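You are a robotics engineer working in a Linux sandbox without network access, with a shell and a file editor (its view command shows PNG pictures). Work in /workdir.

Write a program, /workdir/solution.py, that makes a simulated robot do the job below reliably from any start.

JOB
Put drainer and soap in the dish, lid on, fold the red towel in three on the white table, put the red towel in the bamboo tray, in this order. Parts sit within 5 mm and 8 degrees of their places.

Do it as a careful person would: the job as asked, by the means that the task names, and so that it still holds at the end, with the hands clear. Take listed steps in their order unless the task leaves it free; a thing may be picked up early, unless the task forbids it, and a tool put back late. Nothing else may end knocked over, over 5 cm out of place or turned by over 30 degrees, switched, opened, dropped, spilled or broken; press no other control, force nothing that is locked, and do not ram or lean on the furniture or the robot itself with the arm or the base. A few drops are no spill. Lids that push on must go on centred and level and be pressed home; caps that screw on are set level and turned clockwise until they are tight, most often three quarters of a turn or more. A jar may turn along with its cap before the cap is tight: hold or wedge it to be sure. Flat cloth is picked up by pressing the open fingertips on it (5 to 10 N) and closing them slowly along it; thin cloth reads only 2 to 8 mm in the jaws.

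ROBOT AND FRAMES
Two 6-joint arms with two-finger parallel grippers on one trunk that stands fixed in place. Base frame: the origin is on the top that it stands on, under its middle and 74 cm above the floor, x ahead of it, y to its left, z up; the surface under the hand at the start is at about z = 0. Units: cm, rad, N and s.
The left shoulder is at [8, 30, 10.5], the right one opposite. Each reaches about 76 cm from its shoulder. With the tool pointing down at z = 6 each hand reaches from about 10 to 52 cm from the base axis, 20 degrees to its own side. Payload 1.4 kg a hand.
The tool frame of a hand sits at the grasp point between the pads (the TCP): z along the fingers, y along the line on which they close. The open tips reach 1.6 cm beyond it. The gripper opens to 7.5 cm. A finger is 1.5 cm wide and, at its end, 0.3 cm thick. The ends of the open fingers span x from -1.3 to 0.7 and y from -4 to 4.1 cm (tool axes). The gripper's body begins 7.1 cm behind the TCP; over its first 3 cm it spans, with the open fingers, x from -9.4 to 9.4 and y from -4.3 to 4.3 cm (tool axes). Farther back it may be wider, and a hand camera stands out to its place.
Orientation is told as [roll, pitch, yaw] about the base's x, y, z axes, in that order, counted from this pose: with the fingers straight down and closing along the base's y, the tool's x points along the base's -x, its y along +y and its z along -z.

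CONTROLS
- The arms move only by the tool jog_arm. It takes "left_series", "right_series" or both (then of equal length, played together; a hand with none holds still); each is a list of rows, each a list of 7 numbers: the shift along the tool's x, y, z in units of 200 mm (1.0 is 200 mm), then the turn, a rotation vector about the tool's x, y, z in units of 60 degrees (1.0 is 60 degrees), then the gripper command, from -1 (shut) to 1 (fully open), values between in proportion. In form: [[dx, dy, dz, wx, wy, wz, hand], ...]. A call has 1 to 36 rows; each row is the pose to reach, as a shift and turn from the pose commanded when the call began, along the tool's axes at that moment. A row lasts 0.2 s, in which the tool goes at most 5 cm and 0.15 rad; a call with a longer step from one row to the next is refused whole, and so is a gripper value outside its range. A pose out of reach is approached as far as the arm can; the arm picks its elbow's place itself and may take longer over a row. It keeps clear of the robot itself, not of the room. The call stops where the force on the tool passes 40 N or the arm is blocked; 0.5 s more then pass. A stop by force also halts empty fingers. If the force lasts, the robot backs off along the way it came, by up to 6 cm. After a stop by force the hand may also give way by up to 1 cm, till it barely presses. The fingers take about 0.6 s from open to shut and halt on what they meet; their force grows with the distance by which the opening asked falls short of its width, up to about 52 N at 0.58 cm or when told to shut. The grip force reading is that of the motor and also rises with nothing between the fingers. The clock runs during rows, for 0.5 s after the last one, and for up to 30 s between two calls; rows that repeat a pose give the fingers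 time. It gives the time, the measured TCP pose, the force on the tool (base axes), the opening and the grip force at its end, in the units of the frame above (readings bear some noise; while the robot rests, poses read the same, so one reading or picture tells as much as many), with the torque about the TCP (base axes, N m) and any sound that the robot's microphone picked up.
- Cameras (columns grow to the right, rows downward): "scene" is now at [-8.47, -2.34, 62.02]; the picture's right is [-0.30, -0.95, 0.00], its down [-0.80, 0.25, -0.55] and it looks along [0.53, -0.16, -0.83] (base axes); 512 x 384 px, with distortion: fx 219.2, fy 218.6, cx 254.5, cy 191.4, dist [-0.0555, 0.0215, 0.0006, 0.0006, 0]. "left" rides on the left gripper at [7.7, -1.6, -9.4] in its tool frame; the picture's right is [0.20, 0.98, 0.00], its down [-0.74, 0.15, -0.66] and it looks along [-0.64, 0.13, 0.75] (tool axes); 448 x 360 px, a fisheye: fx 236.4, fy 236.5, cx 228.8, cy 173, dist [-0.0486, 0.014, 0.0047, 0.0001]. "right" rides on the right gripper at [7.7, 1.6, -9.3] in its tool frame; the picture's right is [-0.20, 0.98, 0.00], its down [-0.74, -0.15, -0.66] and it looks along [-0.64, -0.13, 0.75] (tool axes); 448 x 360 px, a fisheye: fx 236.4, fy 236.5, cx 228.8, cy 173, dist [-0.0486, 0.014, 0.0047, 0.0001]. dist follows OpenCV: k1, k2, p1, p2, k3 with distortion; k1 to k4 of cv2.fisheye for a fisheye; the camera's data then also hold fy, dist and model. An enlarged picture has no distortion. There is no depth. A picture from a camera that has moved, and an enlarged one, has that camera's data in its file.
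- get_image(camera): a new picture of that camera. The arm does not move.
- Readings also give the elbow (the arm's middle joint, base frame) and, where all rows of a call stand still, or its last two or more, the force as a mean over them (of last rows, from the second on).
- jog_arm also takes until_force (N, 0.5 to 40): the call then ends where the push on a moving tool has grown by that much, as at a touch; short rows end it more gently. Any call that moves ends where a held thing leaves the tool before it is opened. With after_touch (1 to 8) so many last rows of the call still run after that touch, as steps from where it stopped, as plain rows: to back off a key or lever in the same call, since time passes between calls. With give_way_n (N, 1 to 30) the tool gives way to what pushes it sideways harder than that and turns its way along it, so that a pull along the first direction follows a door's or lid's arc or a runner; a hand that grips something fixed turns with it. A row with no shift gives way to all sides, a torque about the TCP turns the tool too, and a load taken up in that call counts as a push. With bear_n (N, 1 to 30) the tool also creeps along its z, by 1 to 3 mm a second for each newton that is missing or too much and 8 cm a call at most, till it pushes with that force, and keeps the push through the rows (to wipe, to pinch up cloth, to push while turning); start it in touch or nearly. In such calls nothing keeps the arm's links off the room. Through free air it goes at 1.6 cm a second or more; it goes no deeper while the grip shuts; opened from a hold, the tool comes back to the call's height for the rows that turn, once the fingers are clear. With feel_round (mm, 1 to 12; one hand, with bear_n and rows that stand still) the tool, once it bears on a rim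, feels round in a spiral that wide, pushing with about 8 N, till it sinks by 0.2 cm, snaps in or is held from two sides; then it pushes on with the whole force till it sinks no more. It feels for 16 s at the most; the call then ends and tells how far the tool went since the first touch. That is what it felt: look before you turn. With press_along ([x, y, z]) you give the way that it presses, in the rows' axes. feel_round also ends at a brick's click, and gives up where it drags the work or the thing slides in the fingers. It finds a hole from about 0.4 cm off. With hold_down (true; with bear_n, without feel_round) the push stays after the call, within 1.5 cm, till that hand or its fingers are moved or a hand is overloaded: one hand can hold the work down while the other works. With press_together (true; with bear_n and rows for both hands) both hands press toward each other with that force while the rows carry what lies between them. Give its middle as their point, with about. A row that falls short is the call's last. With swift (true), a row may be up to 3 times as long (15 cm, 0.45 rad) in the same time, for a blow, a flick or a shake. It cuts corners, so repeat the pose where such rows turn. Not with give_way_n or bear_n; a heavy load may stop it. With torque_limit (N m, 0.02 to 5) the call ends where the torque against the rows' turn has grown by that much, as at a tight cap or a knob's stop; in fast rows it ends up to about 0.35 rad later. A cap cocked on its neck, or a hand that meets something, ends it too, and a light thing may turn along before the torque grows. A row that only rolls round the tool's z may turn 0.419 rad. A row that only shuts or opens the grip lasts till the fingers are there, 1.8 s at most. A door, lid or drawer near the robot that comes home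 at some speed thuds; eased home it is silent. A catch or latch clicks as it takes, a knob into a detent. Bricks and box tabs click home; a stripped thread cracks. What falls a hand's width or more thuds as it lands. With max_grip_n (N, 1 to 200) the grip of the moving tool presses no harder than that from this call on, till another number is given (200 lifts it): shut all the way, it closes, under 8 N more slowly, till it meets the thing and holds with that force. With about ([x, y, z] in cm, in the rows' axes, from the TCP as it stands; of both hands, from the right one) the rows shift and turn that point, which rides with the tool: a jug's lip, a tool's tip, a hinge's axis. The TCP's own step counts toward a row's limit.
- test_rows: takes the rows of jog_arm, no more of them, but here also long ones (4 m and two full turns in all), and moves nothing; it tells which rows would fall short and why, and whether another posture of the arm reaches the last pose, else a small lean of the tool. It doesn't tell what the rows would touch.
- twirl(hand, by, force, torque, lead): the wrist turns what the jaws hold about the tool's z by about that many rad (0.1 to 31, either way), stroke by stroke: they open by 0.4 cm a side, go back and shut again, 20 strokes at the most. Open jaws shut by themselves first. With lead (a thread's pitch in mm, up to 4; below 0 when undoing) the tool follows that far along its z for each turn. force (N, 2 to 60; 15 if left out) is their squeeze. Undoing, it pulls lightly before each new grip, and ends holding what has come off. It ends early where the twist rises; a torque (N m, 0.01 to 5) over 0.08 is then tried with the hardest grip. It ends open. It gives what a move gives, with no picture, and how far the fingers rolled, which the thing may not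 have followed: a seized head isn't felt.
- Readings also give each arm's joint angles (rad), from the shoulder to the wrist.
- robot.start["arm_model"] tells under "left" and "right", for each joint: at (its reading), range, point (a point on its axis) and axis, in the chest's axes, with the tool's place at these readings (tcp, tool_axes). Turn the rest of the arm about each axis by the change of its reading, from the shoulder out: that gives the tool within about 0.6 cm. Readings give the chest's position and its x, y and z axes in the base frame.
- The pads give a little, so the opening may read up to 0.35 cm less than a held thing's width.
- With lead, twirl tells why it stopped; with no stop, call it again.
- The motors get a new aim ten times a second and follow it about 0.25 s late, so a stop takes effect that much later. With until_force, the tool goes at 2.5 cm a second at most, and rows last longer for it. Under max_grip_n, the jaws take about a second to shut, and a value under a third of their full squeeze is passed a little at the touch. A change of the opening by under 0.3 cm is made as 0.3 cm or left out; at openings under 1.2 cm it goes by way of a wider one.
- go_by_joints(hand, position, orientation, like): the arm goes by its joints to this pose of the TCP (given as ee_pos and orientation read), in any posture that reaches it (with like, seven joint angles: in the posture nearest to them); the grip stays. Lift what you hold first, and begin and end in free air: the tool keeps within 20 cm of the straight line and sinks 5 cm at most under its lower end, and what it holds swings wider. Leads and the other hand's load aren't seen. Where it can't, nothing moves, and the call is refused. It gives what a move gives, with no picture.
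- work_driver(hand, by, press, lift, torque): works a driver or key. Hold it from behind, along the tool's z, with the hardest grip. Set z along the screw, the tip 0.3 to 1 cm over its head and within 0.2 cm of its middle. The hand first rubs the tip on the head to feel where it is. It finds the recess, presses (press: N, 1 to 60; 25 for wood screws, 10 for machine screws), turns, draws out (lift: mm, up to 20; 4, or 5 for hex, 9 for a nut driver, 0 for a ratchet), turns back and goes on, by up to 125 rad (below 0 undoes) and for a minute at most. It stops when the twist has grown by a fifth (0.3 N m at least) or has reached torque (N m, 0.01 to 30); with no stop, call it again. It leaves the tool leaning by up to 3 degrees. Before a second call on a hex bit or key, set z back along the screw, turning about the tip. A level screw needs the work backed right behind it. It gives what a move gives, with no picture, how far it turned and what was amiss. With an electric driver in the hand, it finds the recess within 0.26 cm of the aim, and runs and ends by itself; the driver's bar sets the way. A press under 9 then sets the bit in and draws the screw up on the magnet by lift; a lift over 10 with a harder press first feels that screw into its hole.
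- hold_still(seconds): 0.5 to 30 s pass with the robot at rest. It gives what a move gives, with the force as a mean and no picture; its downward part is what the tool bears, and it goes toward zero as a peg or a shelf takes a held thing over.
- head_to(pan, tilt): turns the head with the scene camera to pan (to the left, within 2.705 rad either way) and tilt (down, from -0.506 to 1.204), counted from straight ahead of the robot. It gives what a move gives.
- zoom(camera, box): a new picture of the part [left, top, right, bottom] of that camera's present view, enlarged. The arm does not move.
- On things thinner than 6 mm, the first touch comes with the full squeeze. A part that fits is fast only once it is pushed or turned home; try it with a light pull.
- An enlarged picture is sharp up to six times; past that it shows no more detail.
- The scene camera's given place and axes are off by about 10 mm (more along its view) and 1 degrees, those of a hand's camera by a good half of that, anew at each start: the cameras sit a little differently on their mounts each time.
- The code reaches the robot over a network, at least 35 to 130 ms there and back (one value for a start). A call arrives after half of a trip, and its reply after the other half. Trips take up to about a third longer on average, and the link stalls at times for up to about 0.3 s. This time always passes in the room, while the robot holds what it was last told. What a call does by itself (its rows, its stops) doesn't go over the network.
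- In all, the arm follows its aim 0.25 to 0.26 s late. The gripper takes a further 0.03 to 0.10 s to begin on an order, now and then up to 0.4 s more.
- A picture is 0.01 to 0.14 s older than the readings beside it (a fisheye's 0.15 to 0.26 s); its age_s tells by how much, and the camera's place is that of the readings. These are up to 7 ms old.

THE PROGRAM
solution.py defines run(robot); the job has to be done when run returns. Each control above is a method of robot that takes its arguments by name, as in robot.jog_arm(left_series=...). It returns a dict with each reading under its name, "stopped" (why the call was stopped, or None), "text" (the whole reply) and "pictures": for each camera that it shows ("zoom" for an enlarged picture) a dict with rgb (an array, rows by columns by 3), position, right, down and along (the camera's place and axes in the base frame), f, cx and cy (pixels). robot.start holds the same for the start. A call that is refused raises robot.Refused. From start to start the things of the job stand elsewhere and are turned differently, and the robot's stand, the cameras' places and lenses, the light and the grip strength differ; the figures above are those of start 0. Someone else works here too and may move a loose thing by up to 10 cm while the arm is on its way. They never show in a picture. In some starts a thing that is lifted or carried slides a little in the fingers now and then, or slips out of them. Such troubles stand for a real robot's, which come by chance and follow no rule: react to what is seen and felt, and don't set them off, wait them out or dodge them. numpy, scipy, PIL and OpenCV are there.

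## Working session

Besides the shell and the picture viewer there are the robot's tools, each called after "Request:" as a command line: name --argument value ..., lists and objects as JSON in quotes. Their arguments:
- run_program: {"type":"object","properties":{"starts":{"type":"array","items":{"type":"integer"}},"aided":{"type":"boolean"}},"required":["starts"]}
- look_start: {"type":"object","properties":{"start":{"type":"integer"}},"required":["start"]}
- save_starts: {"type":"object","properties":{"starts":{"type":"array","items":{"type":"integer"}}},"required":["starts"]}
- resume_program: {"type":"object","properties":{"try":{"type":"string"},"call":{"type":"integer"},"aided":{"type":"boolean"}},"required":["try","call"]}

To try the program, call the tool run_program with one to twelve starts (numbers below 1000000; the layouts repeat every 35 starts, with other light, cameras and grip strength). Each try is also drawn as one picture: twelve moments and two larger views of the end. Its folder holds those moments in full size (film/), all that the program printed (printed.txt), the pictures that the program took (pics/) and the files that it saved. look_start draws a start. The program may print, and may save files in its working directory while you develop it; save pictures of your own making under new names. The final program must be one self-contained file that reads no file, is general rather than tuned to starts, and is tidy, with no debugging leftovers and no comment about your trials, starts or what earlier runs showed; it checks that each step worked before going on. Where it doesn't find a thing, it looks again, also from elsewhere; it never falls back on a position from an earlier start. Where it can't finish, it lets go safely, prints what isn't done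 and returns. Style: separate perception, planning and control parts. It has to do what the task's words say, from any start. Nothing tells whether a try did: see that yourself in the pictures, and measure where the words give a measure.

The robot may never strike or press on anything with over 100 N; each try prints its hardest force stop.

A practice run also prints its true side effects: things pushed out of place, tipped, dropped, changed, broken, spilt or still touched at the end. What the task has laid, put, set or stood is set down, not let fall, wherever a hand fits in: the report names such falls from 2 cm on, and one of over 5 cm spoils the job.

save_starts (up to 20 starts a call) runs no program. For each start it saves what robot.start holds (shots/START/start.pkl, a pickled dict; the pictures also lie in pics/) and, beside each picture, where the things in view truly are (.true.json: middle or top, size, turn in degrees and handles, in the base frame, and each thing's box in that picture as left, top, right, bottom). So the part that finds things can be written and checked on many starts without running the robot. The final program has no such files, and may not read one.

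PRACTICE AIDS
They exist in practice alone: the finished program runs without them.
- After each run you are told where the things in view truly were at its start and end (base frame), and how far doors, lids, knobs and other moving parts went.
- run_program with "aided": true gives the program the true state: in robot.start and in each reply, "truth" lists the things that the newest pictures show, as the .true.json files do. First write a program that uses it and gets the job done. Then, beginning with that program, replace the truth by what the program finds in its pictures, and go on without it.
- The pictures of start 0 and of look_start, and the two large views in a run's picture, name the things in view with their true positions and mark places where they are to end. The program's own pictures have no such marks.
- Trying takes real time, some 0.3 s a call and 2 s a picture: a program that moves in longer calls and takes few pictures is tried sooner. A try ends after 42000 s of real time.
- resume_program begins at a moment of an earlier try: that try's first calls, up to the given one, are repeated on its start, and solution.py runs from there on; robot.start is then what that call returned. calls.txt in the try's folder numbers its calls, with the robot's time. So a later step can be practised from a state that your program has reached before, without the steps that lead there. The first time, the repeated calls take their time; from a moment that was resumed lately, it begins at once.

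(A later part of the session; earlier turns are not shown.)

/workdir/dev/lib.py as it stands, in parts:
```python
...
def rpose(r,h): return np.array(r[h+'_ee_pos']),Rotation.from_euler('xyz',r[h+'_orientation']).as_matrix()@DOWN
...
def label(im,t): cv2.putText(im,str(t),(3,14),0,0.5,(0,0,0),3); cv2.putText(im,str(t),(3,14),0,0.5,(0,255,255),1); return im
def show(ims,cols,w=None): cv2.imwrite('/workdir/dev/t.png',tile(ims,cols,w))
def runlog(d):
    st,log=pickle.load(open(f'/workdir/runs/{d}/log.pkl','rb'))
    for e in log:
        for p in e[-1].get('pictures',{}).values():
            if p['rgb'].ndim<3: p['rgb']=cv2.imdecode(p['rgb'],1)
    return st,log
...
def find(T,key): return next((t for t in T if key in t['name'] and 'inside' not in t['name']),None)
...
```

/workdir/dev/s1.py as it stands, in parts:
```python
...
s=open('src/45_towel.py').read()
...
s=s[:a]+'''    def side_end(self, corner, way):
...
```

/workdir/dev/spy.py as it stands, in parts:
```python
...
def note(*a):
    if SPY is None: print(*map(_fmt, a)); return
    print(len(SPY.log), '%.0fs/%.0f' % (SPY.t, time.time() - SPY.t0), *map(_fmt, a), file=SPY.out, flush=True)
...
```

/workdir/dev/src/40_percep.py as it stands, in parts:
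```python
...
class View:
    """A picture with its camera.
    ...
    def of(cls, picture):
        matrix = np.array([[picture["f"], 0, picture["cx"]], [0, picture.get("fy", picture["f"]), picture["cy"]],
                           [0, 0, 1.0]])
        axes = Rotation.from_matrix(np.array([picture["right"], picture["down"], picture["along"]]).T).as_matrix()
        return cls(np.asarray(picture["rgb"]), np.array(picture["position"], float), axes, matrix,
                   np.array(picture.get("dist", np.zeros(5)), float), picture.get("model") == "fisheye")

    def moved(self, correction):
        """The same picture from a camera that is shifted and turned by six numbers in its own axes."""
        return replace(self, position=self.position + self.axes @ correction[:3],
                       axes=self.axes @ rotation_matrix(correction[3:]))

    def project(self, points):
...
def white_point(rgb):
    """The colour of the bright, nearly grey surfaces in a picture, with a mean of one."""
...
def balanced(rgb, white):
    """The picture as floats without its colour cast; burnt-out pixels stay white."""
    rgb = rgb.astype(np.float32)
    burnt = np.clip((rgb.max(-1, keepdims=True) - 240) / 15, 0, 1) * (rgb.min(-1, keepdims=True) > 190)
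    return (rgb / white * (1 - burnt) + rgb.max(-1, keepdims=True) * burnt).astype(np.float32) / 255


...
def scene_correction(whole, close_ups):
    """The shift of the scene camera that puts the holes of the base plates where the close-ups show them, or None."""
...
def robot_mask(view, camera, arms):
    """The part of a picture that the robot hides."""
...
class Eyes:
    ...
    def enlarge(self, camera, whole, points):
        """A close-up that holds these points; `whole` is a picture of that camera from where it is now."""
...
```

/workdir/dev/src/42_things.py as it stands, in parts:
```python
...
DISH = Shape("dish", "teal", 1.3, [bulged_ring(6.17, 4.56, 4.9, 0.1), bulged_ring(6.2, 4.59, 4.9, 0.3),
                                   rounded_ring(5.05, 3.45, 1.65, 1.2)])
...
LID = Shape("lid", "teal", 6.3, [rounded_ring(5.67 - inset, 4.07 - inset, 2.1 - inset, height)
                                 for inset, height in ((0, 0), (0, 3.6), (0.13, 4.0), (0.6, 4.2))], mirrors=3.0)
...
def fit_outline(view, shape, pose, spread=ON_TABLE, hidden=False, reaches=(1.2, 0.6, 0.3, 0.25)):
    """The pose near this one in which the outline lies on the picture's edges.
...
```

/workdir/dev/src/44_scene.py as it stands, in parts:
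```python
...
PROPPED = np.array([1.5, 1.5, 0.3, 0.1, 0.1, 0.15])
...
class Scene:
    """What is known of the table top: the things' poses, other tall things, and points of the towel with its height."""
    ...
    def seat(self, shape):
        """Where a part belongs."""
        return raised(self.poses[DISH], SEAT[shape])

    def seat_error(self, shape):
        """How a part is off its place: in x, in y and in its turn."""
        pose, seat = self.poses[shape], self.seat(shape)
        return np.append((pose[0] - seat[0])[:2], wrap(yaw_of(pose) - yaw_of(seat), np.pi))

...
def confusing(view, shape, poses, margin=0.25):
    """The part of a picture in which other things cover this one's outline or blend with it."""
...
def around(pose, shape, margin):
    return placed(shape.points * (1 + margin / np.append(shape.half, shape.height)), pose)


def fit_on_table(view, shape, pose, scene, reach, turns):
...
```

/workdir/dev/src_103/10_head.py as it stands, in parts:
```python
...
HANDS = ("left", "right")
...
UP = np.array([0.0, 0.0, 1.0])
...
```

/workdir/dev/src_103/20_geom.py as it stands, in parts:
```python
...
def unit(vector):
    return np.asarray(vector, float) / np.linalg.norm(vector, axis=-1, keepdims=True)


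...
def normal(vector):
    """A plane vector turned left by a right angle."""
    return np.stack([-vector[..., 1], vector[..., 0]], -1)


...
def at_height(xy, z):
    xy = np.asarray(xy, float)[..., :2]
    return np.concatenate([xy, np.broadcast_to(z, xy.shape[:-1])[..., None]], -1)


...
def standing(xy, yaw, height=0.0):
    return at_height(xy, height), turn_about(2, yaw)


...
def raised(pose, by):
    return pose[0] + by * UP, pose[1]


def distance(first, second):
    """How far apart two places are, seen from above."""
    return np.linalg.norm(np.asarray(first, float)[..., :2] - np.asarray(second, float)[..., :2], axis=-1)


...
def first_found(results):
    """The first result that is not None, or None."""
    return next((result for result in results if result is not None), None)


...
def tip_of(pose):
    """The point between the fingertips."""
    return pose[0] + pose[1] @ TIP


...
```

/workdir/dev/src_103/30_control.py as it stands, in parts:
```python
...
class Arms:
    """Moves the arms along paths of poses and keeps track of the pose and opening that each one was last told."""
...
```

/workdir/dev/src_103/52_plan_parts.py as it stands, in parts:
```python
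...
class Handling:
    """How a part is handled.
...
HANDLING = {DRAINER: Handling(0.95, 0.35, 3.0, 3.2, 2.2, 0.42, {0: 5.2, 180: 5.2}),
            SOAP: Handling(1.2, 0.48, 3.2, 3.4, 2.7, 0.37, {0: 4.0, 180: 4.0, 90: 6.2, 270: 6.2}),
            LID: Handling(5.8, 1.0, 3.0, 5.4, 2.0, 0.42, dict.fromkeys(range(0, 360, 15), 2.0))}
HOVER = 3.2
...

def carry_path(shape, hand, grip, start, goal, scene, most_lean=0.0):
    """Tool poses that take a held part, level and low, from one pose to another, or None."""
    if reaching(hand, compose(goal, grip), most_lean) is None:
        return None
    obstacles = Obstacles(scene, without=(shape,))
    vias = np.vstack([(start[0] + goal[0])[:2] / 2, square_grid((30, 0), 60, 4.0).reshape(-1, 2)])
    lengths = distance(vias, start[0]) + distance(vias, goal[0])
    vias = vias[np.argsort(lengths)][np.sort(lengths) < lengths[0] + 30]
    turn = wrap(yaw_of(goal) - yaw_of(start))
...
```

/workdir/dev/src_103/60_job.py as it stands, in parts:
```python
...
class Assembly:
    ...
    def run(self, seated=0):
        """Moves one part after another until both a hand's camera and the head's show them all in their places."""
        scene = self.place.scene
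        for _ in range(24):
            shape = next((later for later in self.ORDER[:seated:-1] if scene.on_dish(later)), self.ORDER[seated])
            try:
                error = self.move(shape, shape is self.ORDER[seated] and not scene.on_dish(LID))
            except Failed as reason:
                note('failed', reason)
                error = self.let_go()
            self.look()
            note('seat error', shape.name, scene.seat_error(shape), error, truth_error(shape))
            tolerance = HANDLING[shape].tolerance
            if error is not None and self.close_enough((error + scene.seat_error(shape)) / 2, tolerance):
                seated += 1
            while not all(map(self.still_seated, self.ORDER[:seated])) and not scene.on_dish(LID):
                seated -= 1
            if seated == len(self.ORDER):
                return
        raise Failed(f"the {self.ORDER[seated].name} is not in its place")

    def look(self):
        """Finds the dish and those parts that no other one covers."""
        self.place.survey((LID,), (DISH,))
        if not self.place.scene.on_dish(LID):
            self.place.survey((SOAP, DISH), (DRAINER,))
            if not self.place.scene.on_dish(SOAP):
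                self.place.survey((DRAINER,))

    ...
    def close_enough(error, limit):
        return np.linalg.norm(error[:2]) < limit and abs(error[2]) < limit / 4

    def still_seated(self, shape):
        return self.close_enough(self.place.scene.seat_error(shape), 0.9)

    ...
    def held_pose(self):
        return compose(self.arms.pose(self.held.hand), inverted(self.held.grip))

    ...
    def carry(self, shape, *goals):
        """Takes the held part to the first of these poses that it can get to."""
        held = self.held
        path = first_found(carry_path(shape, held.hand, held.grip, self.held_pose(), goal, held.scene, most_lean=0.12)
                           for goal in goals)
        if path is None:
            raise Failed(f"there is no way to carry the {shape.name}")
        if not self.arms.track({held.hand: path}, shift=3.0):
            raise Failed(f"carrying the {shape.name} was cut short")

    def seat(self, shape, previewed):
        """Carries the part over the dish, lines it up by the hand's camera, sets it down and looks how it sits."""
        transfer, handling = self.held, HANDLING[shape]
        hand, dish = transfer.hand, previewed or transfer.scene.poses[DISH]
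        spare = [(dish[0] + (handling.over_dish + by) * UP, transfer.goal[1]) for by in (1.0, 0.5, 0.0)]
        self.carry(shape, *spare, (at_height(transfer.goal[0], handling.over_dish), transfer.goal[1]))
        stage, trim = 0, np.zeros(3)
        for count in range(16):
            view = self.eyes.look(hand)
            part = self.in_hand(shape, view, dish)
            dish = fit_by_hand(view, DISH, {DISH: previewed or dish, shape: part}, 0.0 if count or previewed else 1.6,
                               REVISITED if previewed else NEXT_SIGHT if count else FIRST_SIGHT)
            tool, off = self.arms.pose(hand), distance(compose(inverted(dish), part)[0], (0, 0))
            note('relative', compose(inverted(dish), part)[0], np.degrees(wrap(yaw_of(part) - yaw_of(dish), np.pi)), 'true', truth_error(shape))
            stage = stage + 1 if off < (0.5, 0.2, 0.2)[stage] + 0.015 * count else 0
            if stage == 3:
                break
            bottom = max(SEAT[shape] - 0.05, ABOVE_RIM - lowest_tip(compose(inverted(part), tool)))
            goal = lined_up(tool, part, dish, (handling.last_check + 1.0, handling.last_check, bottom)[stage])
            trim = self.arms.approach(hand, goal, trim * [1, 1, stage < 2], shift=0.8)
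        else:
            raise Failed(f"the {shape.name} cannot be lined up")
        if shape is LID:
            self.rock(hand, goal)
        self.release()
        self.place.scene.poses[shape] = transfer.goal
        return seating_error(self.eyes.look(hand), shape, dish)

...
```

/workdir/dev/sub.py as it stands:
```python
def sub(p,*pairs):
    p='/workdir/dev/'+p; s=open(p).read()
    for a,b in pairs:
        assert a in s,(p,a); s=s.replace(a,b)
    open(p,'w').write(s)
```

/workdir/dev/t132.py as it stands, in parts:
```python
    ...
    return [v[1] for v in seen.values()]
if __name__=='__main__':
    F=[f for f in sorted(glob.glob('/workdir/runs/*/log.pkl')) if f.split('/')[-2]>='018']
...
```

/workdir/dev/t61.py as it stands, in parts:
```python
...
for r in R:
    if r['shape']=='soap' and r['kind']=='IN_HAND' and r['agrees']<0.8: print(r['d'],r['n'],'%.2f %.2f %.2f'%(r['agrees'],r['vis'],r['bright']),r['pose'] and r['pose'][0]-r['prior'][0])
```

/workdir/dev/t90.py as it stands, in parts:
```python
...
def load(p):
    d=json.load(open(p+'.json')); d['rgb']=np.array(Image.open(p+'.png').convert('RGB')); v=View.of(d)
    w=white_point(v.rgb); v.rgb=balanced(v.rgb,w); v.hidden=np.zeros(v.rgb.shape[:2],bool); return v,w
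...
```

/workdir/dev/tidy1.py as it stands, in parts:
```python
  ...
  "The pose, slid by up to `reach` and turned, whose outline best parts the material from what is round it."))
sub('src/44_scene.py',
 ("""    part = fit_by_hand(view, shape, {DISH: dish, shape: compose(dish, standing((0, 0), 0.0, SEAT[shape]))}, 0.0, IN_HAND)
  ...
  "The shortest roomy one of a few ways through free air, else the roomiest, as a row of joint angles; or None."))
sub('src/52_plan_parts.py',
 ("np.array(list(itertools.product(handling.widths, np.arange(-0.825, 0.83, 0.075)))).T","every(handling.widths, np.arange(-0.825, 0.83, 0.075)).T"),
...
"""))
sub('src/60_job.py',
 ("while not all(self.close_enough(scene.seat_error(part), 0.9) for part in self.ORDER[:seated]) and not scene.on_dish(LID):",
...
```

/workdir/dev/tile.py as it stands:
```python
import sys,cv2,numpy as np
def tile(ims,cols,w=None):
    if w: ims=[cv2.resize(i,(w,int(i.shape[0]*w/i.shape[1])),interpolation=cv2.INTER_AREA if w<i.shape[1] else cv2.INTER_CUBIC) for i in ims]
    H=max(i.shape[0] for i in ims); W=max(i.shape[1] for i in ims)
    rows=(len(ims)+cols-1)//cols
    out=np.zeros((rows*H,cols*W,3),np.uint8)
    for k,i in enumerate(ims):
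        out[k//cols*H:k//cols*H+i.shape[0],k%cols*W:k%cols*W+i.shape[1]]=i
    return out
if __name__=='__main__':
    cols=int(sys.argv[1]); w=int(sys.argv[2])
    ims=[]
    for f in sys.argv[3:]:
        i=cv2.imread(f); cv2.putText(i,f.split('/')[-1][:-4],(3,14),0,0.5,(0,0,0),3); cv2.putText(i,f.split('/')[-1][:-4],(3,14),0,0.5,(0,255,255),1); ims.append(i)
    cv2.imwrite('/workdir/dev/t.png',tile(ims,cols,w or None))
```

```bash
cd /workdir/runs && for d in 106_*; do echo $d $(grep -A3 "SITS lid" $d/out.txt | grep -v SITS | cut -d' ' -f3- | sed 's/found//; s/seat error lid/ERR/'| tr '\n' ' '); done; awk '$1>=96' 106_start1468/out.txt | grep "relative\|fit lid" | cut -c1-110; cd ../dev; python3 - <<'E'
from lib import *
ims=[]
for d in ('106_start1468','106_start1363','106_start1433'):
    st,log=runlog(d); k=int([l for l in open(f'/workdir/runs/{d}/out.txt') if 'SITS lid' in l][0].split()[0])
    for n in (f'{k:03d}_lid',f'{k:03d}_dish'): ims.append(label(cv2.imread(f'/workdir/runs/{d}/{n}.jpg')[:345,100:560].copy(),d[9:]+n))
    ims.append(cv2.resize(np.ascontiguousarray(log[k-1][-1]['pictures']['right']['rgb'][:150,120:320,::-1]),(460,345),interpolation=cv2.INTER_CUBIC))
    z=[e for e in log[k:] if e[1]=='zoom'][0]; ims.append(cv2.resize(np.ascontiguousarray(z[-1]['pictures']['zoom']['rgb'][...,::-1]),(460,345)))
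show(ims,4)
E
```

```text
106_start1328 lid 1.10 [55.66,-6.93,0.5] dish 1.04 [55.7,-7.08,0.0] ERR [-0.04,0.16,0.02] [0.08,0.07,0.02] [-0.20,-0.10,0.55,0.00,0]
106_start1363 lid 1.10 [54.86,-6.48,0.5] dish 1.10 [55.08,-6.88,0.0] ERR [-0.22,0.4,0.07] [-0.11,0.38,0.0] [-0.20,-0.11,0.55,0.00,0] -- lid 1.10 [54.85,-6.49,0.5] dish 1.07 [55.03,-6.81,0.0] ERR [-0.17,0.32,0.04] [-0.06,0.19,-0.0] [-0.20,-0.11,0.55,0.00,0]
106_start1398 lid 1.10 [55.44,-6.85,0.5] dish 1.08 [55.48,-7.0,0.0] ERR [-0.04,0.15,0.04] [-0.16,0.36,-0.01] [-0.14,-0.03,0.55,-1.00,0]
106_start1433 lid 1.10 [54.5,-6.71,0.5] dish 1.10 [54.76,-6.95,0.0] ERR [-0.27,0.24,0.04] [-0.01,0.42,-0.02] [-0.19,-0.11,0.55,0.00,0]
106_start1468 lid 1.06 [55.95,-7.26,0.5] dish 1.04 [55.48,-7.57,0.0] ERR [0.47,0.31,0.07] [-0.05,0.18,0.01] [-0.64,-0.05,0.95,0.00,4]
106_start663 lid 1.08 [55.89,-6.97,0.5] dish 1.10 [55.67,-7.19,0.0] ERR [0.22,0.22,0.04] [-0.13,0.41,0.01] [-0.14,-0.03,0.55,1.00,0]
101 78s/191 fit lid 1.00 0.59 [-0.6,0.46,-0.05] [0.39,2.11,-2.99]
103 79s/193 fit lid 0.95 0.45 [0.27,0.06,0.01] [0.69,0.08,0.05]
107 83s/203 fit lid 0.93 0.28 [0.12,0.05,0.34] [0.41,-0.77,0.44]
109 88s/215 fit lid 0.96 0.28 [0.14,-0.06,-0.24] [0.28,-0.74,-1.73]
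109 88s/215 relative [-0.27,0.14,5.66] 0.86 true [0.11,-0.19,5.95,1.00,2]
111 90s/219 fit lid 0.73 0.34 [0.14,-0.03,-0.25] [-0.02,-0.53,-1.85]
111 90s/219 relative [-0.5,0.08,1.53] 0.01 true [0.28,-0.31,1.85,0.00,3]
113 90s/222 fit lid 0.96 0.28 [0.14,-0.09,-0.26] [0.02,-0.53,-1.57]
113 90s/222 relative [-0.17,0.11,3.0] 0.55 true [-0.17,-0.25,3.35,0.00,4]
115 92s/227 fit lid 0.97 0.34 [0.04,-0.07,-0.24] [-0.24,-0.08,-2.34]
115 92s/227 relative [0.23,0.02,2.08] -0.60 true [-0.61,-0.19,2.45,0.00,4]
117 93s/231 fit lid 0.96 0.27 [0.11,-0.05,-0.23] [-0.18,-0.39,-1.35]
117 93s/231 relative [0.48,-0.12,0.62] 0.99 true [-0.47,-0.16,0.95,0.00,4]
119 94s/237 fit lid 0.89 0.29 [0.12,-0.02,-0.21] [-0.07,-0.37,-1.3]
119 94s/237 relative [-0.14,0.08,1.69] 0.49 true [0.19,-0.25,1.85,-1.00,5]
121 95s/240 fit lid 0.96 0.28 [0.13,-0.06,-0.24] [-0.1,-0.38,-1.43]
121 95s/240 relative [-0.27,0.14,1.62] -0.48 true [0.19,-0.25,1.95,-1.00,5]
123 96s/243 fit lid 0.96 0.28 [0.11,-0.04,-0.22] [0.11,-0.4,-1.26]
123 96s/243 relative [-0.3,-0.16,2.89] 0.59 true [0.25,-0.17,3.25,0.00,5]
125 97s/246 fit lid 0.96 0.28 [0.13,-0.08,-0.23] [-0.18,-0.48,-1.43]
125 97s/246 relative [-0.47,0.09,1.96] 0.60 true [0.33,-0.22,2.25,-1.00,6]
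127 98s/249 fit lid 0.75 0.29 [0.14,-0.1,-0.26] [-0.05,-0.23,-1.5]
127 98s/249 relative [-0.05,-0.11,2.83] -0.28 true [-0.03,-0.22,3.25,-1.00,5]
129 99s/253 fit lid 0.91 0.35 [0.28,0.06,-0.14] [0.89,-1.76,-3.21]
129 99s/253 relative [-0.55,0.25,1.4] -2.07 true [0.03,-0.14,1.55,-1.00,3]
131 100s/256 fit lid 0.89 0.36 [0.25,0.09,-0.14] [1.13,-1.81,-3.26]
131 100s/256 relative [0.07,-0.03,3.53] -0.15 true [-0.72,0.00,3.85,1.00,3]
133 101s/259 fit lid 0.97 0.33 [0.26,0.06,-0.18] [0.79,-1.73,-2.98]
133 101s/259 relative [-0.02,-0.02,1.83] 0.21 true [-0.64,-0.05,2.05,1.00,4]
135 102s/263 fit lid 0.93 0.31 [0.26,0.06,-0.21] [1.13,-1.11,-2.62]
135 102s/263 relative [0.19,0.01,0.61] 0.52 true [-0.72,0.00,0.95,1.00,4]
139 108s/275 fit lid 0.96 0.49 [-0.05,0.19,-0.04] [-1.0,2.64,0.8]
```

View /workdir/dev/t.png

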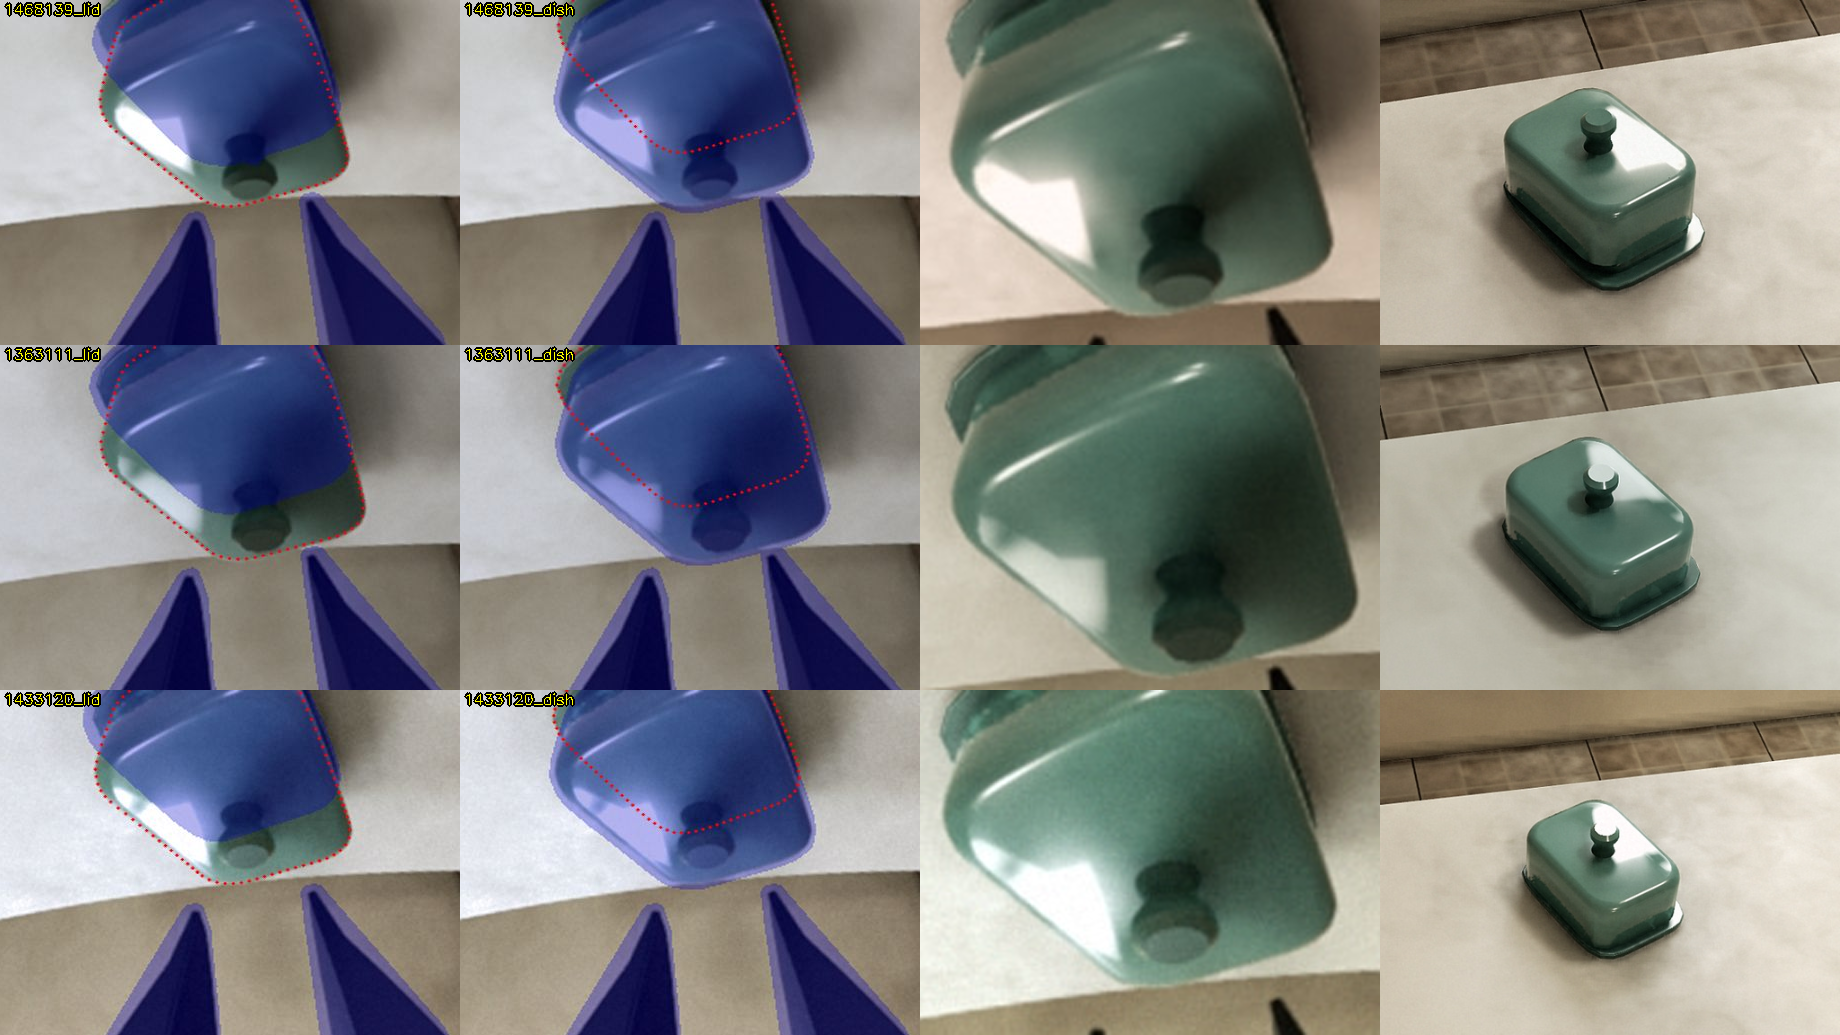

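```bash
cd /workdir/dev; cat > t135.py <<'E'
# collects scene close-ups of the lid on the dish, from logs with truth
from lib import *
from multiprocessing import Pool
def scan(f):
    d=f.split('/')[-2]; seen={}
    try: st,log=pickle.load(open(f,'rb'))
    except Exception: return []
    if 'truth' not in st: return []
    def dec(p): return {**p,'rgb':cv2.imdecode(p['rgb'],1) if p['rgb'].ndim<3 else p['rgb']}
    try:
        k=next(k for k,e in enumerate(log) if e[1]=='zoom'); whole=View.of(dec(log[k-1][-1]['pictures']['scene'])); w=white_point(whole.rgb); pl={}
        for h,e in zip(HANDS,log[k:k+2]): pl[h]=View.of(dec(e[-1]['pictures']['zoom'])); pl[h].rgb=balanced(pl[h].rgb,w)
        corr=scene_correction(whole,pl)
    except Exception as e: return []
    if corr is None: return []
    rd=st; T={}
    for e in log:
        r=e[-1]
        if 'left_ee_pos' in r: rd=r
        for t in r.get('truth',[]): T[t['name']]=t
        if 'scene' in r.get('pictures',{}): whole=r['pictures']['scene']
        if e[1]!='zoom' or e[2]['camera']!='scene' or min(rd['left_ee_pos'][2],rd['right_ee_pos'][2])<25: continue
        t,di=find(r.get('truth',[]),'lid'),find(list(T.values()),'dish')
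        if t and di and distance(np.array(t['centre']),np.array(di['centre']))<2.0:
            p=dec(r['pictures']['zoom']); v=View.of(p).moved(corr); off=np.abs(v.project(np.array(t['centre']))/v.rgb.shape[1::-1]-0.5).max()
            key=(t['tilt']>0 or t['centre'][2]>3.8) and tuple(t['centre'])
            if off<0.2 and key not in seen and v.matrix[0,0]>700: seen[key]=dict(run=d,call=e[0],pic=p,corr=corr,white=white_point(dec(whole)['rgb']),lid=t,dish=di,reading={k:x for k,x in rd.items() if k not in('pictures','truth')})
    return list(seen.values())
if __name__=='__main__':
    F=[f for f in sorted(glob.glob('/workdir/runs/*/log.pkl')) if f.split('/')[-2]>='018']
    R=sum(Pool(2).map(scan,F),[]); pickle.dump(R,open('/tmp/lids.pkl','wb'))
    print(len(R),sum(r['lid']['centre'][2]>3.8 for r in R))
E
time python3 t135.py; cat > t136.py <<'E'
from lib import *
from multiprocessing import Pool
R=pickle.load(open('/tmp/lids.pkl','rb'))
class Rb: pass
def setup(r):
    v=View.of(r['pic']); v.rgb=balanced(v.rgb,r['white']); v=v.moved(r['corr']); rb=Rb(); rb.start=r['reading']; v=replace(v,hidden=robot_mask(v,'scene',Arms(rb)))
    dish=standing(np.array(r['dish']['centre'][:2]),np.radians(r['dish']['yaw'])); sc=Scene(standing(dish[0],0),{DISH:dish,LID:raised(dish,0.5)})
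    for _ in range(2):
        sc.poses[LID],s1=fit_on_table(v,LID,sc.seat(LID),sc,1.0,(-0.12,0,0.12)); sc.poses[DISH],s2=fit_on_table(v,DISH,sc.poses[DISH],sc,1.0,(-0.12,0,0.12))
    return v,sc,s1,s2
def one(k):
    v,sc,s1,s2=setup(R[k]); return sc.poses[LID],sc.poses[DISH],s1,s2,sc.seat_error(LID),v.position
if __name__=='__main__':
    O=Pool(2).map(one,range(len(R))); pickle.dump(O,open('/tmp/lidfits.pkl','wb')); E=[]
    for r,(l,d,s1,s2,e,cam) in zip(R,O):
        ray=unit(d[0][:2]-cam[:2]); t=np.subtract(r['lid']['centre'],r['dish']['centre'])[:2]; loc=lambda x:np.array([x[:2]@ray,x[:2]@normal(ray)])
        if r['lid']['centre'][2]>3.8: print(r['run'],r['call'],r['lid']['tilt'],r['lid']['centre'][2],'true',loc(t),'seen',loc(e),'%.2f %.2f'%(s1,s2))
        else: E.append([*loc(e),np.linalg.norm(e[:2]),s1,s2,*(loc(e)-loc(t))])
    print(np.percentile(E,[0,1,5,50,95,99,100],axis=0))
E
time python3 t136.py
```

```text
216 13
020_start33 94 4 4.0 true [0.73 0.6 ] seen [0.77 0.45] 0.84 1.00
021_start0 124 4 4.1 true [-0.21 -0.54] seen [ 0.15 -0.34] 0.89 0.64
024_start50 126 22 4.9 true [-0.97  0.83] seen [0.61 1.06] 0.73 0.90
030_start103 102 7 4.4 true [0.39 0.95] seen [1.17 0.79] 0.82 0.96
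030_start103 204 8 4.4 true [0.36 1.25] seen [1.09 1.02] 0.80 0.94
030_start103 275 8 4.4 true [0.45 1.26] seen [1.22 1.09] 0.77 0.98
030_start103 352 4 4.0 true [0.71 0.79] seen [0.93 0.7 ] 1.00 0.98
031_start103 105 4 4.1 true [0.25 0.43] seen [0.56 0.32] 0.95 1.00
031_start68 142 4 4.8 true [0.2  0.93] seen [1.31 1.29] 0.91 0.77
031_start68 407 4 4.1 true [0.43 0.65] seen [0.58 0.52] 0.88 0.93
104_start663 96 8 4.4 true [1.27 0.36] seen [1.74 0.36] 0.75 1.00
104_start663 235 8 4.3 true [1.29 0.16] seen [1.75 0.11] 0.77 1.00
106_start1468 142 4 4.1 true [0.46 0.45] seen [0.41 0.34] 0.95 1.00
[[-0.62 -0.26  0.01  0.44  0.6  -0.81 -0.17]
 [-0.31 -0.26  0.02  0.94  0.81 -0.39 -0.13]
 [-0.22 -0.18  0.06  0.98  0.88 -0.24 -0.1 ]
 [ 0.04  0.06  0.19  1.    1.   -0.04  0.01]
 [ 0.3   0.25  0.34  1.    1.    0.08  0.12]
 [ 0.35  0.31  0.43  1.    1.    0.15  0.19]
 [ 0.43  0.39  0.63  1.    1.    0.24  0.25]]
real	0m16.706s
user	0m27.452s
sys	0m2.036s

real	0m15.314s
user	0m29.160s
sys	0m0.577s
```

```bash
cd /workdir/dev && cat > t137.py <<'E'
from t136 import *
def one(k):
    v,sc,s1,s2=setup(R[k]); hid=confusing(v,LID,sc.poses)
    p,a,vis=fit_outline(v,LID,sc.poses[LID],PROPPED,hid,(0.5,0.3,0.25))
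    return np.degrees(np.arccos(p[1][2,2])),np.degrees(p[1][:2,2]),p[0][2],a,s1,s2,sc.seat_error(LID),unit(p[0][:2]-v.position[:2])
if __name__=='__main__':
    O=Pool(2).map(one,range(len(R))); E=[]
    for r,(t,tv,z,a,s1,s2,e,ray) in zip(R,O):
        n=np.linalg.norm(e[:2]); tv=np.array([tv@ray,tv@normal(ray)]); bad=r['lid']['centre'][2]>3.8
        if bad or t>2.6 or n>0.42: print('BAD ' if bad else 'good',r['run'],r['lid']['tilt'],'seen tilt %.1f'%t,tv,'z %.2f off %.2f'%(z,n),'%.2f %.2f %.2f'%(a,s1,s2))
        if not bad: E.append([t,*tv,z])
    print(np.percentile(E,[0,1,5,50,95,99,100],axis=0))
E
python3 t137.py
```

```text
BAD  020_start33 4 seen tilt 3.8 [2.97 2.39] z 0.51 off 0.89 1.00 0.84 1.00
BAD  021_start0 4 seen tilt 4.7 [ 0.86 -4.64] z 0.68 off 0.37 1.00 0.89 0.64
BAD  024_start50 22 seen tilt 10.4 [-8.93 -5.14] z 0.52 off 1.22 1.00 0.73 0.90
BAD  030_start103 7 seen tilt 4.6 [-1.21  4.42] z 0.63 off 1.42 0.98 0.82 0.96
BAD  030_start103 8 seen tilt 5.1 [-1.2   4.94] z 0.62 off 1.50 1.00 0.80 0.94
BAD  030_start103 8 seen tilt 5.1 [-1.03  4.95] z 0.61 off 1.64 0.98 0.77 0.98
BAD  030_start103 4 seen tilt 2.4 [1.99 1.43] z 0.63 off 1.17 1.00 1.00 0.98
good 030_start61 0 seen tilt 2.6 [0.77 2.51] z 0.63 off 0.25 0.98 1.00 1.00
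BAD  031_start103 4 seen tilt 2.8 [2.35 1.49] z 0.63 off 0.65 1.00 0.95 1.00
BAD  031_start68 4 seen tilt 5.9 [ 2.8  -5.24] z 0.63 off 1.84 0.95 0.91 0.77
BAD  031_start68 4 seen tilt 3.1 [2.38 2.03] z 0.63 off 0.78 0.98 0.88 0.93
good 042_start430 0 seen tilt 1.1 [-0.6  -0.96] z 0.57 off 0.43 1.00 1.00 0.98
good 049_start1004 0 seen tilt 1.7 [-1.52 -0.66] z 0.53 off 0.43 1.00 1.00 1.00
good 051_start1076 0 seen tilt 2.9 [0.37 2.91] z 0.64 off 0.22 0.96 0.94 1.00
good 067_start606 0 seen tilt 0.8 [ 0.79 -0.12] z 0.56 off 0.63 1.00 0.44 0.96
good 077_start1076 0 seen tilt 2.8 [0.04 2.79] z 0.63 off 0.30 0.96 0.94 1.00
BAD  104_start663 8 seen tilt 7.2 [ 6.05 -3.82] z 0.61 off 1.77 0.95 0.75 1.00
BAD  104_start663 8 seen tilt 7.3 [ 6.24 -3.77] z 0.61 off 1.75 0.95 0.77 1.00
good 106_start1363 0 seen tilt 1.2 [ 0.24 -1.14] z 0.41 off 0.50 1.00 1.00 1.00
BAD  106_start1468 4 seen tilt 3.3 [2.59 2.09] z 0.61 off 0.53 1.00 0.95 1.00
[[ 0.09 -1.52 -1.78  0.32]
 [ 0.11 -1.2  -1.4   0.39]
 [ 0.15 -0.9  -0.95  0.43]
 [ 0.61  0.17 -0.08  0.53]
 [ 1.82  1.34  0.97  0.63]
 [ 2.62  1.77  2.5   0.66]
 [ 2.93  2.22  2.91  0.66]]
```

```bash
cd /workdir/dev && cat > t138.py <<'E'
from lib import *
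for d,a,b in (('106_start1363',115,132),('104_start663',112,130),('104_start663',251,268)):
    st,log=runlog(d); print(d)
    for e in log[a:b]:
        r=e[-1]; T=r.get('truth',[]); l,s=find(T,'lid'),find(T,'soap bar')
        if e[1]=='jog_arm' and 'right_series' in e[2]: print(e[0],len(e[2]['right_series']),tip_of(rpose(r,'right')),'tilt %.2f'%np.arccos(-rpose(r,'right')[1][2,2]),r['right_width'],r['stopped'] or '')
        elif l and e[1]=='get_image': print('   ',e[0],l['centre'],l['yaw'],l['tilt'],l['foot_top_z'],s and (s['centre'],s['tilt']))
E
python3 t138.py; awk '$1>=115 && $1<=126' ../runs/106_start1363/out.txt | cut -c1-120
```

```text
106_start1363
116 12 [55.05 -6.79  8.94] tilt 0.59 7.5 
    117 [55.1, -6.6, 3.7] 35.0 0 [0.5, 6.8] ([55.1, -6.7, 2.9], 0)
118 1 [55.95 -5.82  7.47] tilt 0.61 4.61 
    119 [55.1, -6.6, 3.7] 35.0 0 [0.5, 6.8] ([55.1, -6.7, 2.9], 0)
120 2 [55.49 -5.98  5.11] tilt 0.58 4.59 
121 1 [55.63 -6.02  5.12] tilt 0.59 2.13 
122 3 [55.37 -6.21  9.35] tilt 0.57 2.13 
    123 [54.8, -6.7, 7.8] 35.0 1 [4.6, 11.1] ([55.1, -6.7, 2.9], 0)
124 10 [45.77  4.36  6.83] tilt 0.58 2.13 
125 5 [46.33  4.44  4.84] tilt 0.61 2.13 
126 1 [46.58  4.42  4.8 ] tilt 0.62 4.03 
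127 4 [46.55  4.45  7.62] tilt 0.61 4.03 
128 12 [ 30.28 -30.21  43.47] tilt 1.36 7.5 
    129 [45.5, 4.4, 3.2] 40.0 0 [0.0, 6.3] ([52.0, -2.2, 1.6], 21)
    132 [45.5, 4.4, 3.2] 40.0 0 [0.0, 6.3] ([52.0, -2.2, 1.6], 21)
104_start663
113 11 [57.81 -6.78  8.65] tilt 0.67 7.49 
    114 [56.4, -6.9, 4.4] 32.0 8 [0.3, 8.4] ([55.4, -6.9, 2.9], 0)
115 1 [58.28 -7.16  7.77] tilt 0.68 4.61 
    116 [56.4, -6.9, 4.4] 32.0 8 [0.3, 8.4] ([55.4, -6.9, 2.9], 0)
117 2 [58.21 -6.54  5.85] tilt 0.63 4.61 
118 1 [58.42 -6.76  5.75] tilt 0.64 4.61 
119 1 [58.76 -6.71  5.66] tilt 0.65 2.09 
120 3 [58.46 -6.74 10.04] tilt 0.63 2.09 
    121 [56.7, -7.1, 8.7] 32.0 10 [4.4, 13.0] ([55.5, -6.8, 2.9], 0)
122 12 [45.9   4.35  6.73] tilt 0.65 2.09 
123 4 [46.18  5.13  5.05] tilt 0.69 2.09 
124 1 [46.26  5.07  5.15] tilt 0.69 4.0 
125 4 [46.25  4.95  7.95] tilt 0.68 4.0 
126 12 [ 30.15 -29.88  43.67] tilt 1.36 7.49 
    128 [45.3, 3.9, 3.2] 62.0 0 [0.0, 6.3] ([54.3, -5.6, 2.9], 0)
104_start663
252 11 [57.44 -6.98  9.05] tilt 0.67 7.49 
    253 [56.4, -7.1, 4.3] 35.0 8 [0.3, 8.4] ([55.4, -6.8, 2.9], 0)
254 2 [57.59 -6.87  8.05] tilt 0.64 4.61 
    255 [56.4, -7.1, 4.3] 35.0 8 [0.3, 8.4] ([55.4, -6.8, 2.9], 0)
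256 2 [57.44 -6.82  5.89] tilt 0.63 4.61 
257 1 [57.49 -6.76  5.84] tilt 0.63 2.12 
258 3 [57.03 -6.94  9.87] tilt 0.61 2.12 
    259 [56.1, -7.3, 8.4] 37.0 8 [4.2, 12.5] ([55.4, -6.8, 2.9], 0)
260 11 [45.97  4.51  7.01] tilt 0.66 2.12 
261 4 [46.64  4.6   5.04] tilt 0.69 2.12 
262 1 [46.64  4.6   5.06] tilt 0.69 4.03 
263 4 [46.6   4.62  7.88] tilt 0.69 4.03 
264 12 [ 30.23 -29.87  43.14] tilt 1.34 7.49 
    266 [45.8, 4.2, 3.2] 45.0 0 [0.0, 6.3] ([55.4, -6.7, 2.9], 0)
115 103s/255 found dish 1.10 [55.08,-6.88,0.0]
115 103s/255 seat error lid [-0.22,0.4,0.07] [-0.11,0.38,0.0] [-0.20,-0.11,0.55,0.00,0]
115 103s/263 plan lid right 0.60 2.00 False
117 115s/279 fit lid 1.00 0.57 [0.28,0.49,0.01] [1.58,1.38,-3.52]
119 116s/282 fit lid 0.94 0.56 [-0.15,-0.09,-0.04] [0.03,0.66,-0.32]
120 117s/285 at grip [-0.14,-0.05,-0.32] 1
121 119s/290 width 2.13 21.20
123 121s/294 width 2.13 21.10
123 121s/294 fit lid 0.97 0.38 [0.06,-0.11,0.26] [0.02,0.66,-0.14]
```

```bash
cd /workdir/dev && python3 - <<'E'
from sub import sub
open('src/44_scene.py','a').write('''

def lid_is_home(view, scene):
    """Whether a close-up shows the lid level and centred; one that rides on the dish's rim is neither."""
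    pose, _, _ = fit_outline(view, LID, scene.poses[LID], PROPPED, confusing(view, LID, scene.poses), (0.5, 0.3, 0.25))
    note('HOME', np.linalg.norm(scene.seat_error(LID)[:2]), np.degrees(np.arccos(pose[1][2, 2])))
    return np.linalg.norm(scene.seat_error(LID)[:2]) + np.linalg.norm(pose[1][:2, 2]) / 0.087 < 1.0
''')
sub('src/52_plan_parts.py',('LID: Handling(5.8, 1.0, 3.0, 5.4, 2.0, 0.42,','LID: Handling(5.8, 1.0, 3.0, 5.4, 2.0, 0.55,'))
sub('src/60_job.py',
('''            tolerance = HANDLING[shape].tolerance
            if error is not None and self.close_enough((error + scene.seat_error(shape)) / 2, tolerance):
                seated += 1
''','''            if error is not None and self.sits_well(shape, error):
                seated += 1
'''),
('''    def still_seated(self, shape):
''','''    def sits_well(self, shape, error):
        """Whether the part is in its place, by the head's camera and by the error that the hand's has shown."""
        scene = self.place.scene
        if shape is LID:
            close_up = self.eyes.enlarge("scene", self.eyes.look("scene"), around(scene.poses[LID], LID, 2.5))
            if not lid_is_home(close_up, scene):
                return False
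        return self.close_enough((error + scene.seat_error(shape)) / 2, HANDLING[shape].tolerance)

    def still_seated(self, shape):
'''),
('''        """Takes the held part to the first of these poses that it can get to."""
        held = self.held
        path = first_found(carry_path(shape, held.hand, held.grip, self.held_pose(), goal, held.scene, most_lean=0.12)
                           for goal in goals)
''','''        """Takes the held part to the first of these poses that it can get to; from the dish, it first goes well up."""
        held, now = self.held, self.held_pose()
        starts = [*clear_of_dish(shape, now), now] if distance(now[0], held.scene.poses[DISH][0]) < 9 else [now]
        path = first_found(carry_path(shape, held.hand, held.grip, start, goal, held.scene, most_lean=0.12)
                           for goal, start in itertools.product(goals, starts))
'''),
('''        spare = [(dish[0] + (handling.over_dish + by) * UP, transfer.goal[1]) for by in (1.0, 0.5, 0.0)]
''','''        spare = [raised(pose, dish[0][2]) for pose in clear_of_dish(shape, (dish[0], transfer.goal[1]))]
'''),
('''        stage, trim = 0, np.zeros(3)
''','''        stage, trim, limits = 0, np.zeros(3), (0.5, 0.2, 0.45 if shape is LID else 0.2)
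'''),
('''off < (0.5, 0.2, 0.2)[stage] + 0.015''','''off < limits[stage] + 0.015'''))
sub('src/52_plan_parts.py',
('''def carry_path(shape,''','''def clear_of_dish(shape, pose):
    """The pose at heights at which the part passes over what is in the dish, the safest first."""
    return [(at_height(pose[0], HANDLING[shape].over_dish + spare), pose[1]) for spare in (1.0, 0.5, 0.0)]


def carry_path(shape,'''))
E
cat > exp/p7.py <<'E'
_home = lid_is_home
CALLS = []
def lid_is_home(view, scene):
    CALLS.append(_home(view, scene))
    return CALLS[-1] and len(CALLS) > 1
E
bash mk.sh p7 p6; grep -n "def reaching" -A12 src/*.py | cut -d- -f3-; grep -h "plan lid" ../runs/*/out.txt /dev/null -H | awk '{split($1,a,"start"); split(a[2],b,"/"); if ($7>0.25 && $9=="True") print b[1]%35, $7}' | sort -n | uniq -c | tr '\n' ';'
```

```text
src/20_geom.py:226:def reaching(hand, pose, most_lean):
    """Joint angles for a pose, with the tool leaning outward as little as it has to; None if that is too much."""
    options = (inverse(hand, *leaning(hand, pose, lean)) for lean in np.arange(0, most_lean + 1e-6, 0.02))
    return next((joints for joints in options if joint_room(joints) > 0.02), None)


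def within_limits(joints, room):
    return np.clip(joints, LIMITS[:, 0] + room, LIMITS[:, 1] - room)


def within_reach(hand, pose):
    """The pose with the tool leaning outward as far as it has to or, if that is no help, with a joint at its end."""
    joints = reaching(hand, pose, 0.6)
```

```bash
cd /workdir/dev && python3 - <<'E'
import glob,collections
D=collections.defaultdict(set)
for f in glob.glob('/workdir/runs/*/out.txt'):
    if f.split('/')[-2]<'030': continue
    n=int(f.split('/')[-2].split('start')[1].split('_')[0])%35
    for l in open(f):
        w=l.split()
        if 'plan lid' in l and w[-1]=='True' and float(w[5])>0.2: D[n].add(w[4][0]+w[5])
print(sorted(D.items()))
E
```

```text
[(5, {'r0.22'}), (10, {'r0.22'}), (16, {'r0.30'}), (19, {'r0.30'}), (33, {'r0.60', 'r0.67'})]
```

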